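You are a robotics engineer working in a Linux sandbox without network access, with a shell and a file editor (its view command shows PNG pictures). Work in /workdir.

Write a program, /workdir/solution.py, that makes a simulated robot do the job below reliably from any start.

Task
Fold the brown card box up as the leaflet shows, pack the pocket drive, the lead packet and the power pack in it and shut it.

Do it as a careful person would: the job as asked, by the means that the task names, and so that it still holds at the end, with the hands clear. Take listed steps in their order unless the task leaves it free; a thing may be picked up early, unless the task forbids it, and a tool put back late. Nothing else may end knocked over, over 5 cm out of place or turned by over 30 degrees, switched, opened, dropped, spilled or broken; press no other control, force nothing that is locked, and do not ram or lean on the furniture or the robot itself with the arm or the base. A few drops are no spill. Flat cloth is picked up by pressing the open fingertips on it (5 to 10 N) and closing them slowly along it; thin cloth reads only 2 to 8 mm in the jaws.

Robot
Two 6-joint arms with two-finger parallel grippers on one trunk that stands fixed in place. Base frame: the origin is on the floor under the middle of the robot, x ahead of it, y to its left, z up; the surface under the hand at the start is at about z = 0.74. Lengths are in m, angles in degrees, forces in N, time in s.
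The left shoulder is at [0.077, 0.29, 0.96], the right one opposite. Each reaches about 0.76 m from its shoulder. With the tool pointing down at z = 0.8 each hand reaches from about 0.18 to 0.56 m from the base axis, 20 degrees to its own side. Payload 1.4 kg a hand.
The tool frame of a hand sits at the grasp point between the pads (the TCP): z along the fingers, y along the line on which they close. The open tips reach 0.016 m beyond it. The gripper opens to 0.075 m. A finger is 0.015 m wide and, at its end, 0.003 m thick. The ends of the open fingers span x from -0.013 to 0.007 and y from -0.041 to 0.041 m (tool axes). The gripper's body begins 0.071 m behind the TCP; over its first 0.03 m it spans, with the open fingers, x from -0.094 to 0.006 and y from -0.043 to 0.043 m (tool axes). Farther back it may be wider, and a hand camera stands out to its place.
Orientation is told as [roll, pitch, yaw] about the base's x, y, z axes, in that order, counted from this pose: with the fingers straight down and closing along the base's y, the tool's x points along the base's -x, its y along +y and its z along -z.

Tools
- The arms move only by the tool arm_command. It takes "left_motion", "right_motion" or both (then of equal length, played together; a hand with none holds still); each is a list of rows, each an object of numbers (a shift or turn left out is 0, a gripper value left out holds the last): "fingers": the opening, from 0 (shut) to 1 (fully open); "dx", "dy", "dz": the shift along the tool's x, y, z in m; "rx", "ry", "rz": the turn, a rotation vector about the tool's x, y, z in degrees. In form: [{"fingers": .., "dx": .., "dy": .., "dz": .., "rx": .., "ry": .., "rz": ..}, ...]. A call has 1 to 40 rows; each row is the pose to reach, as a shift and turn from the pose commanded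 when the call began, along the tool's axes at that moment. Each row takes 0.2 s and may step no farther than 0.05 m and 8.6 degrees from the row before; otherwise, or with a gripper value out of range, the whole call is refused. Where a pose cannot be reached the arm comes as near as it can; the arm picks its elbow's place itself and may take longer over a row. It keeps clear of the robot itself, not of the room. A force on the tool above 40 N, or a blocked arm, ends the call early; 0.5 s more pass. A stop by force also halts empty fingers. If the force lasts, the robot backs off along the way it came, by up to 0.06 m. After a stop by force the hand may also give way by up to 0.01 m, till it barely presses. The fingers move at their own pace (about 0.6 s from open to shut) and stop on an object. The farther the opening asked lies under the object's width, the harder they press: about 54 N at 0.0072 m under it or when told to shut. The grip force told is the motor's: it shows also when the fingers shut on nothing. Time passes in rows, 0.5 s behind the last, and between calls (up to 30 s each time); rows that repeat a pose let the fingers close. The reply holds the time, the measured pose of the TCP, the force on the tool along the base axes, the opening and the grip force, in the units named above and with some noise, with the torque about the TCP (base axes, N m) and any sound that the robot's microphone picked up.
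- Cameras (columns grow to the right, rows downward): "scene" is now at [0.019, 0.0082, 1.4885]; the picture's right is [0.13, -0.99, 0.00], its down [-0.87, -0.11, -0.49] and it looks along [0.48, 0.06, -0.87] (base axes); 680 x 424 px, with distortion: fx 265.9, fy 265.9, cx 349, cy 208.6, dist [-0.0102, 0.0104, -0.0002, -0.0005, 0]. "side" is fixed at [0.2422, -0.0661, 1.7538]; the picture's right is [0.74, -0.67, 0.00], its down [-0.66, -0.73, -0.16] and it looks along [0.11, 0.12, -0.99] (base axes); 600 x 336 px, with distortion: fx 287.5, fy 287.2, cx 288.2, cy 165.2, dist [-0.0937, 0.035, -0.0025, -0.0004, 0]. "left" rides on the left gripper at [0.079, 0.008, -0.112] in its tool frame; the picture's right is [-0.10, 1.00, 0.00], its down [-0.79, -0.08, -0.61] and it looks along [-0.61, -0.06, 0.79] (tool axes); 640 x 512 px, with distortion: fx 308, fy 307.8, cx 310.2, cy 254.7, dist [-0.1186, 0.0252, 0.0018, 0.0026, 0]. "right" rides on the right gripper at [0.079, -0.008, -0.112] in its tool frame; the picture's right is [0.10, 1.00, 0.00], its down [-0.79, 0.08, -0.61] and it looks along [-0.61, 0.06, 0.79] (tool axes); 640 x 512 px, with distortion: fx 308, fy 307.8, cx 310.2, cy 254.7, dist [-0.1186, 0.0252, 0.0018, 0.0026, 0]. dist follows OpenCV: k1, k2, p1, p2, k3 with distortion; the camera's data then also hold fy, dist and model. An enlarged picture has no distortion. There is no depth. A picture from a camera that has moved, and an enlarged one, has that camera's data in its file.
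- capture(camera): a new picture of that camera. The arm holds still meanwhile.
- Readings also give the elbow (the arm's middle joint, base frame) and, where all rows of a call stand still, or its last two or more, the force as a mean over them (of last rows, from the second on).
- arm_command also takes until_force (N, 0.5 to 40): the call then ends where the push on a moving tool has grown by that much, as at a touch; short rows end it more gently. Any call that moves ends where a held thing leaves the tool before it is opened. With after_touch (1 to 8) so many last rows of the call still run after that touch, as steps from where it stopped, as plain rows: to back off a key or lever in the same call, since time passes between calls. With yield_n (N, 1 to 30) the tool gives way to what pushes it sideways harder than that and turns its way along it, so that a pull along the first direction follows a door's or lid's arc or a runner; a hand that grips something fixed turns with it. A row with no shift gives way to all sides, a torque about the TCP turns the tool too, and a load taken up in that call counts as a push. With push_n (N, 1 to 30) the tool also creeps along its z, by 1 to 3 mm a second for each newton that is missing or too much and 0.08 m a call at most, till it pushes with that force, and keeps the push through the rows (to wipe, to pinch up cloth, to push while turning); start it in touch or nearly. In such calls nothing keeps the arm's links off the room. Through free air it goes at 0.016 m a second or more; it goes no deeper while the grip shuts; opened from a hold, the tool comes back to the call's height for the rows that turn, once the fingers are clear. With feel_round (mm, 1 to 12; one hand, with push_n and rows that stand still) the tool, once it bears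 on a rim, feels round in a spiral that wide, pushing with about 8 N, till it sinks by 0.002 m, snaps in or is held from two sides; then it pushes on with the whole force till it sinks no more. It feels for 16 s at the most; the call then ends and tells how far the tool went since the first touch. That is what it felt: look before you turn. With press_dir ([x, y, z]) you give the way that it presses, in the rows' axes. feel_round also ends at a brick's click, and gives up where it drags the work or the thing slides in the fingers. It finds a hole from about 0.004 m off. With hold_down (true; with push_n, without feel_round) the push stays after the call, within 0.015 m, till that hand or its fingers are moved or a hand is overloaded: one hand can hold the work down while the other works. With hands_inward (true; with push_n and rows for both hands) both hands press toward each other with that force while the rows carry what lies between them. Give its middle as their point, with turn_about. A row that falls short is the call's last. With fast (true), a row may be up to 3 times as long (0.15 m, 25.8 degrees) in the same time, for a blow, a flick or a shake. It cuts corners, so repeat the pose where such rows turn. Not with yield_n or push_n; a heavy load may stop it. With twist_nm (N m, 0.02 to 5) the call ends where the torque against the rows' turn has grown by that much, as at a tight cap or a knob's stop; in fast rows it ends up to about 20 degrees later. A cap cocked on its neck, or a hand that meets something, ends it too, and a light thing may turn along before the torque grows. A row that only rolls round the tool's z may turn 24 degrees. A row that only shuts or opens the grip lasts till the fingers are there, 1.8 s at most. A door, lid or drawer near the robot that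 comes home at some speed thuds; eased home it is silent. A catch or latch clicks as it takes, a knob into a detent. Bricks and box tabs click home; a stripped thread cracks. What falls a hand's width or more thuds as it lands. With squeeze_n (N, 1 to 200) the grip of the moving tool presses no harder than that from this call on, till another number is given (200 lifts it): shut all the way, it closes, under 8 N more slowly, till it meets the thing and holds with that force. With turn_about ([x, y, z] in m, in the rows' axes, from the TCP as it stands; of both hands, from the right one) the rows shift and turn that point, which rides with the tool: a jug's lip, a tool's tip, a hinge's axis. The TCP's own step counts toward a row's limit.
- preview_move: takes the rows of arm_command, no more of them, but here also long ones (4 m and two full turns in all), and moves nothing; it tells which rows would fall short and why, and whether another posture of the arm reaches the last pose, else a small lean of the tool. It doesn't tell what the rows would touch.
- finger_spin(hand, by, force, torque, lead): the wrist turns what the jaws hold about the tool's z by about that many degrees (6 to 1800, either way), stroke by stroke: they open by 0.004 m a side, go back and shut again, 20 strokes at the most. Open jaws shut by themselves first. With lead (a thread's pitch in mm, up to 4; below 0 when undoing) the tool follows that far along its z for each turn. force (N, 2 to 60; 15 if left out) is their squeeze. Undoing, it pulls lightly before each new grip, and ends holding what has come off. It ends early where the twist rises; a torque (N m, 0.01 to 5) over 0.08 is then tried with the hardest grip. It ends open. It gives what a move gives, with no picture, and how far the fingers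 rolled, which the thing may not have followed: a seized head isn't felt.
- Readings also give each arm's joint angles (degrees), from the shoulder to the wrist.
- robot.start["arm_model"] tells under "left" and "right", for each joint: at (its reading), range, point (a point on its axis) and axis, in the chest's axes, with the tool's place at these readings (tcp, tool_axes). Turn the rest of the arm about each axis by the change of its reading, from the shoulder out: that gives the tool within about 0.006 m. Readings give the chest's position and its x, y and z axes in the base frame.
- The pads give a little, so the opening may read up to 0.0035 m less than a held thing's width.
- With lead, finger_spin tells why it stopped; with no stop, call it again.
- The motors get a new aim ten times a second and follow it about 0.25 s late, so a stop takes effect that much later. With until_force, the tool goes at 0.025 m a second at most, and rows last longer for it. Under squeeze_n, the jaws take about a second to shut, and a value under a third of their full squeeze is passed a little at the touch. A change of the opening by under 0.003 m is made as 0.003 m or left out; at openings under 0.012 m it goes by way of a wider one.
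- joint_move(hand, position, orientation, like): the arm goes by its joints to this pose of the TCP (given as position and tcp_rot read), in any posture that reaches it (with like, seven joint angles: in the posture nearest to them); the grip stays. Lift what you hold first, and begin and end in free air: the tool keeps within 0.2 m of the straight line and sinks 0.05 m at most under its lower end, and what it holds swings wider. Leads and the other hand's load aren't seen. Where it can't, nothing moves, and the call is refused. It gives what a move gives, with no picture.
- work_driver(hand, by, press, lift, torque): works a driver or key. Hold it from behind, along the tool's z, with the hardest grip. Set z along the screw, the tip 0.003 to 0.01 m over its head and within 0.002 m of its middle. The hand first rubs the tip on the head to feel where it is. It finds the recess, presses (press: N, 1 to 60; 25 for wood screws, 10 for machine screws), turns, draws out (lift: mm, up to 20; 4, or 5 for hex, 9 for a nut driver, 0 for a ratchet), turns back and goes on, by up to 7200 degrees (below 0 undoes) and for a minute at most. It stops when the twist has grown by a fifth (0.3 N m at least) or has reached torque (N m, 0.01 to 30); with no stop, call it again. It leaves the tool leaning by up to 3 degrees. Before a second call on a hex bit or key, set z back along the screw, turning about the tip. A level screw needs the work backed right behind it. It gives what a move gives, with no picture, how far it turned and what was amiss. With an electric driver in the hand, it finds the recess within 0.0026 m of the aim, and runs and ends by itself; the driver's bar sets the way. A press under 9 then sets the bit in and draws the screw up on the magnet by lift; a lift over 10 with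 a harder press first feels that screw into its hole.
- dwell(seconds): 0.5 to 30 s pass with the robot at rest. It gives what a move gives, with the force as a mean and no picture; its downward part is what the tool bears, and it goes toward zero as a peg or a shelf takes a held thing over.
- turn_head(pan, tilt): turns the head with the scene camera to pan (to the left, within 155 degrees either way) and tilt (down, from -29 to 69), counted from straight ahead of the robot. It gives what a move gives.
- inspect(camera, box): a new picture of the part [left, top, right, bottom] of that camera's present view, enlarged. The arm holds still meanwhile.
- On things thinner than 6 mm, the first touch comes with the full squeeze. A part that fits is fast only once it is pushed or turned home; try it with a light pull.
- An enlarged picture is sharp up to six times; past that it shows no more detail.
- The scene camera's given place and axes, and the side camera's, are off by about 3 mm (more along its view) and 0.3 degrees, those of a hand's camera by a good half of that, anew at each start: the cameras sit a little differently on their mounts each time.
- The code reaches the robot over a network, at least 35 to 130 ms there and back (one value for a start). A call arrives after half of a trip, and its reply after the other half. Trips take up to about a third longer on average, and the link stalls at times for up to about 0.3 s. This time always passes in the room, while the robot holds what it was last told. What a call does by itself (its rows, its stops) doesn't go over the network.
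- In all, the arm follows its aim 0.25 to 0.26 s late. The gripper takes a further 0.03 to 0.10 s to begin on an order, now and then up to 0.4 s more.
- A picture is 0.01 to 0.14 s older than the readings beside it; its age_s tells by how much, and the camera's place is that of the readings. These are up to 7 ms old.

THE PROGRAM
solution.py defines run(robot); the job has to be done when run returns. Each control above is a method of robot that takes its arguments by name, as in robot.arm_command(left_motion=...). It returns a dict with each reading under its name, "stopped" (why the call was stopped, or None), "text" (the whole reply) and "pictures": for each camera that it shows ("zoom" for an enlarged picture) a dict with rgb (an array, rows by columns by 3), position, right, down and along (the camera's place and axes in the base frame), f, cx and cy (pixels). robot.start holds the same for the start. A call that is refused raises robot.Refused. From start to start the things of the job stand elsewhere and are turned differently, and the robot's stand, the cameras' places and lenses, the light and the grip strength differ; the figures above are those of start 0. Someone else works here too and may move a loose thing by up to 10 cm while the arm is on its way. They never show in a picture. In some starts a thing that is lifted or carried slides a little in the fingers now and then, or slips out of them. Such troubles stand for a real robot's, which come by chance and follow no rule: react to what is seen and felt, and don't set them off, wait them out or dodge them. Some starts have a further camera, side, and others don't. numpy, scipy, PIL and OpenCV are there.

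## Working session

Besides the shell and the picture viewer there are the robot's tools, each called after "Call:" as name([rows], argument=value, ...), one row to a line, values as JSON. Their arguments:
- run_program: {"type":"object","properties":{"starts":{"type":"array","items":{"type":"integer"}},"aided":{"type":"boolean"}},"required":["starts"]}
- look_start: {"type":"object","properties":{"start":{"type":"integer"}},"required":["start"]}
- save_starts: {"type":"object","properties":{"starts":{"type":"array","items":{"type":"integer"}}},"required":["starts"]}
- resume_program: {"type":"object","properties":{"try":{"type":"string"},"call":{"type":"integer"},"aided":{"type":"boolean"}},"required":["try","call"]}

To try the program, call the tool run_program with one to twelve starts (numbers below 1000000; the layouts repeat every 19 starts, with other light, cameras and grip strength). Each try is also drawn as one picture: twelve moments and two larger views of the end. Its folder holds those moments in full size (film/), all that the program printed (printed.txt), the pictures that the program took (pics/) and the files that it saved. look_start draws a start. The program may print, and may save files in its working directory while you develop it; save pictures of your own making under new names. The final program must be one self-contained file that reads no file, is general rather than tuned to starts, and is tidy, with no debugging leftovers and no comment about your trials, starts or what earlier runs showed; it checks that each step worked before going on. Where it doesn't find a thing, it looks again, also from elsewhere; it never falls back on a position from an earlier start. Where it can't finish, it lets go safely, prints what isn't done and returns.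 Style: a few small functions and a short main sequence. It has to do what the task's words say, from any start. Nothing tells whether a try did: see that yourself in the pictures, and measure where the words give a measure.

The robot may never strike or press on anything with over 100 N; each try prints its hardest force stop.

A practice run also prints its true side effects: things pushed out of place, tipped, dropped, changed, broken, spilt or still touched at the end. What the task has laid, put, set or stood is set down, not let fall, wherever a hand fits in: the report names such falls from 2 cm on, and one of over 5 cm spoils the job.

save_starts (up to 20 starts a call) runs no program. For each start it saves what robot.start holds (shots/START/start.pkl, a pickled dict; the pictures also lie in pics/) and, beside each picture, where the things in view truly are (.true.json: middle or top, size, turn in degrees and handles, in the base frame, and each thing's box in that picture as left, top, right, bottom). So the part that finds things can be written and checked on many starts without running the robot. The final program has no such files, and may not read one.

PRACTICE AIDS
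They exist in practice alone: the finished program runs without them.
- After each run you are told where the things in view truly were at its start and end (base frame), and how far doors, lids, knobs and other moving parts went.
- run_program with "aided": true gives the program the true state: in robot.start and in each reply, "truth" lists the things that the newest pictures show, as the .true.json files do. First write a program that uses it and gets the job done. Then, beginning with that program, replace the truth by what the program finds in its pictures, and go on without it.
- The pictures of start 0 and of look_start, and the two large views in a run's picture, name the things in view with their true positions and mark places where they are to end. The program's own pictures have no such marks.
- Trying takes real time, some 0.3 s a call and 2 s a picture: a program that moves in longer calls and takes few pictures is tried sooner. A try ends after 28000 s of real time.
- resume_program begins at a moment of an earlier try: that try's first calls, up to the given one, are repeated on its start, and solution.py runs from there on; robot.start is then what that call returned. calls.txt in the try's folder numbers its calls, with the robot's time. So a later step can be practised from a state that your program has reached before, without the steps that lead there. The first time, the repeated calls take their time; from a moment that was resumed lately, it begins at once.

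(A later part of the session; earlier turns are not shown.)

```bash
cd /workdir; ls dev; cat dev/clean.py; cat dev/build.sh
```

```text
__pycache__
aid.py
arm.py
base.py
build.sh
cal0.pkl
clean.py
ctl.py
ctl2.py
ed.py
hand_pics.pkl
kin.py
maps.py
mats.pkl
mock.py
mode
model.py
prytest.py
replay_obs.py
safe_078.py
sheet.py
showviews.py
skills.py
sol.py
src
src_045
src_079
src_pretidy
stub_slip.py
stub_whole.py
whole.py
"""write the final solution.py: dev/sol.py without the trace lines"""
import re
t=open('/workdir/dev/sol.py').read()
t=t.replace('def TRACE(*a):\n    pass\n\n\n','')
t=re.sub(r'(?m)^ *TRACE\(.*\n','',t)
assert 'TRACE' not in t; compile(t,'solution.py','exec')
open('/workdir/solution.py','w').write(t); print(len(t.split('\n')),'lines, longest',max(map(len,t.split('\n'))))
#!/bin/sh
cd /workdir/dev; cat src/*.py > sol.py; python3 -c "import sol"
```

```bash
cd /workdir; sh dev/build.sh; cp dev/stub_whole.py solution.py; cat solution.py; cat dev/aid.py | head -80; cat dev/mode
```

```text
import os; os.environ['OMP_NUM_THREADS']='1'
import sys,contextlib; sys.path.insert(0,'/workdir/dev')
from aid import *
def run(robot):
    with open('log.txt','w',buffering=1) as f, contextlib.redirect_stdout(f):
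        rig=begin(robot,keep=True)
        ok=attempt(rig,do_job); save(rig)
    print('RESULT',ok,'' if ok else not_done(rig)[:1],'clicks',rig.clicks,[l[9:70].strip() for l in open('log.txt') if l.startswith('Setback')])
"""practice only: truth and printing"""
import pickle, sys, time
import sol
from sol import *
np.set_printoptions(precision=1,suppress=True,linewidth=200)
ITEMS={'pocket drive':(0.098,0.054,0.017),'lead packet':(0.1,0.042,0.022),'power pack':(0.06,0.042,0.026)}
SH=lambda n:''.join(w[0] for w in n.split()) if ' ' in n else n
def truth(r):
    B=None;ang={};things={};z=None
    for t in r.get('truth') or []:
        n=t['name'].replace('brown card box ','').replace('lid wing','wing').replace('lid flap','flap')
        if n=='brown card box': B=flat_pose(*t['centre'][:2],t['yaw']+90); z=(t['centre'][2],t['tilt'])
        elif 'now' in t: ang[n]=t['now']
        elif n in ITEMS: things[n]=(pose(turn(Z,t['yaw']),t['centre']),np.array(ITEMS[n])/2)
    return B,ang,things,z
def fmt(x):
    if isinstance(x,(float,np.floating)): return f'{x:.2f}' if abs(x)<2 else f'{x:.1f}'
    return str(x)
VERBOSE=False; ROUTE=0.8
def describe(rig,tool):
    L=inv(rig.place)@tool; f=lambda v:','.join(str(int(round(x))) for x in v)
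    return f'up {f(-L[:2,2]*100)} cam {f(L[:2,0]*100)} tip {f(carry(L,TIP)*1e3)}'
def trace(*a):
    if a[0]=='observe':
        rig=a[1]; B,ang,_,z=truth(rig.reading); t=f'{rig.n} SEEN {a[2]:.2f} '+angles_text(rig.box)+f' at {rig.place[:2,3]*1e3} {yaw_of(rig.place):.1f}'
        bad={k:v for k,v in ang.items() if abs(v-rig.box[k])>3}
        if bad: t+=' TRUE '+' '.join(f'{SH(k)}={v:.0f}' for k,v in bad.items())
        print(t); save(rig)
    elif a[0]=='plan' and isinstance(a[1],Rehearsal): pass
    elif a[0]=='step': print(f'{getattr(a[1],"n",0)} STEP',*a[2:],f't={a[1].reading.get("t",0):.0f}'); hasattr(a[1],'n') and save(a[1])
    elif a[0]=='thing':
        _,_,th,_=truth(a[1].reading); t=f'  thing {a[2]} {a[3]} {a[4]:.2f} {a[5][:2,3]*1e3} {yaw_of(a[5]):.0f}'
        if len(a)>6: t=f'  look {SH(a[2])} {a[4]:.2f} {(inv(a[6])@a[5])[:2,3]*1e3} {yaw_of(inv(a[6])@a[5]):.0f}'
        print(t)
    elif a[0]=='plan': print(f'  plan {a[2][0]} {SH(a[3])} {a[4]:.0f}',describe(a[1],a[5][2]),'|',a[6] is not None and describe(a[1],a[6]))
    elif a[0]=='route':
        if a[2]>ROUTE: print('  ROUTE',a[1],f'{a[2]:.2f}')
    elif a[0]=='push':
        if VERBOSE: print('   push',*map(fmt,a[1:]))
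    else: print(*map(fmt,a))
def angles_text(ang): return ' '.join(f'{SH(k)}={v:.0f}' for k,v in sorted(ang.items()) if k!='floor' and abs(v)>2.5)
def say(rig,tag,r=None):
    B,ang,_,z=truth(r or rig.reading); t=f'{rig.n} {tag}: TRUE '+angles_text(ang)
    if B is not None and rig.box:
        D=inv(rig.place)@B; t+=f' box {D[:2,3]*1e3} {yaw_of(D):.0f}'+(f' {z}' if z[1] or z[0]>0.7425 else '')
    print(t)
def save(rig):
    pickle.dump({k:v for k,v in rig.__dict__.items() if k not in('robot','reading','looks') and not callable(v)},open(f'state_{rig.n}.pkl','wb'))
def begin(robot,state=None,keep=False):
    if state:
        rig=Rig.__new__(Rig); rig.packed=set(); rig.looks=dict(THINGS); rig.gripping=None; rig.adrift=set(); rig.effort=0; rig.__dict__.update(pickle.load(open(state,'rb'))); rig.robot=robot; rig.reading=robot.start if 'left_position' in robot.start else robot.dwell(seconds=0.5); rig.n+='left_position' not in robot.start
    else:
        rig=Rig(robot); rig.n=0
    def note(r):
        Rig.note(rig,r); rig.n+=1
        for l in r['text'].split('\n'):
            if any(w in l for w in('sound','click','thud','heard')): print('   ',rig.n,l[:200])
        return r
    rig.note=note; sol.TRACE=trace
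    if True:
        plain=sol.take_view
        def kept(rig,camera,points):
            v=plain(rig,camera,points); rig.n+=1
            if not keep: return v
            balls=np.concatenate([rig.arms[h].balls(rig.tool(h),rig.reading[h+'_width'])[1] for h in HANDS])
            lens=dict(v.lens); lens['rgb']=cv2.imencode('.png',lens['rgb'])[1]
            pickle.dump(dict(name=camera,lens=lens,camera=v.camera,balls=balls,box=rig.box and dict(rig.box),things=dict(rig.things),truth=rig.reading.get('truth')),open(f'view_{rig.n:04d}.pkl','wb'))
            return v
        sol.take_view=kept
    return rig
def load_view(path):
    d=pickle.load(open(path,'rb')); d['lens']['rgb']=cv2.imdecode(d['lens']['rgb'],1)
    return View(d['lens'],d['camera'],d['balls']),d
def overlay(view,box,blocks=(),scale=1):
    im=view.lens['rgb'][:,:,::-1].copy(); im[np.isnan(view.colour[...,0]),0]=160
    im=cv2.resize(im,None,fx=scale,fy=scale,interpolation=cv2.INTER_CUBIC)
    shown,_,px,nn=visible_edges(view,panel_frames(box),blocks)
    good=np.nan_to_num(edge_strength(view,px,nn,2)).max(1)>0.35
    for p,g in zip(px[shown],good[shown]): cv2.circle(im,tuple(((p+.5)*scale).astype(int).tolist()),1,(0,255,255) if g else (0,0,255),-1)
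    for c in block_corners(blocks): cv2.polylines(im,[cv2.convexHull((view.pixels(c)*scale).astype(np.int32))],True,(255,0,255),1)
[[-100, -100, -100]]
```

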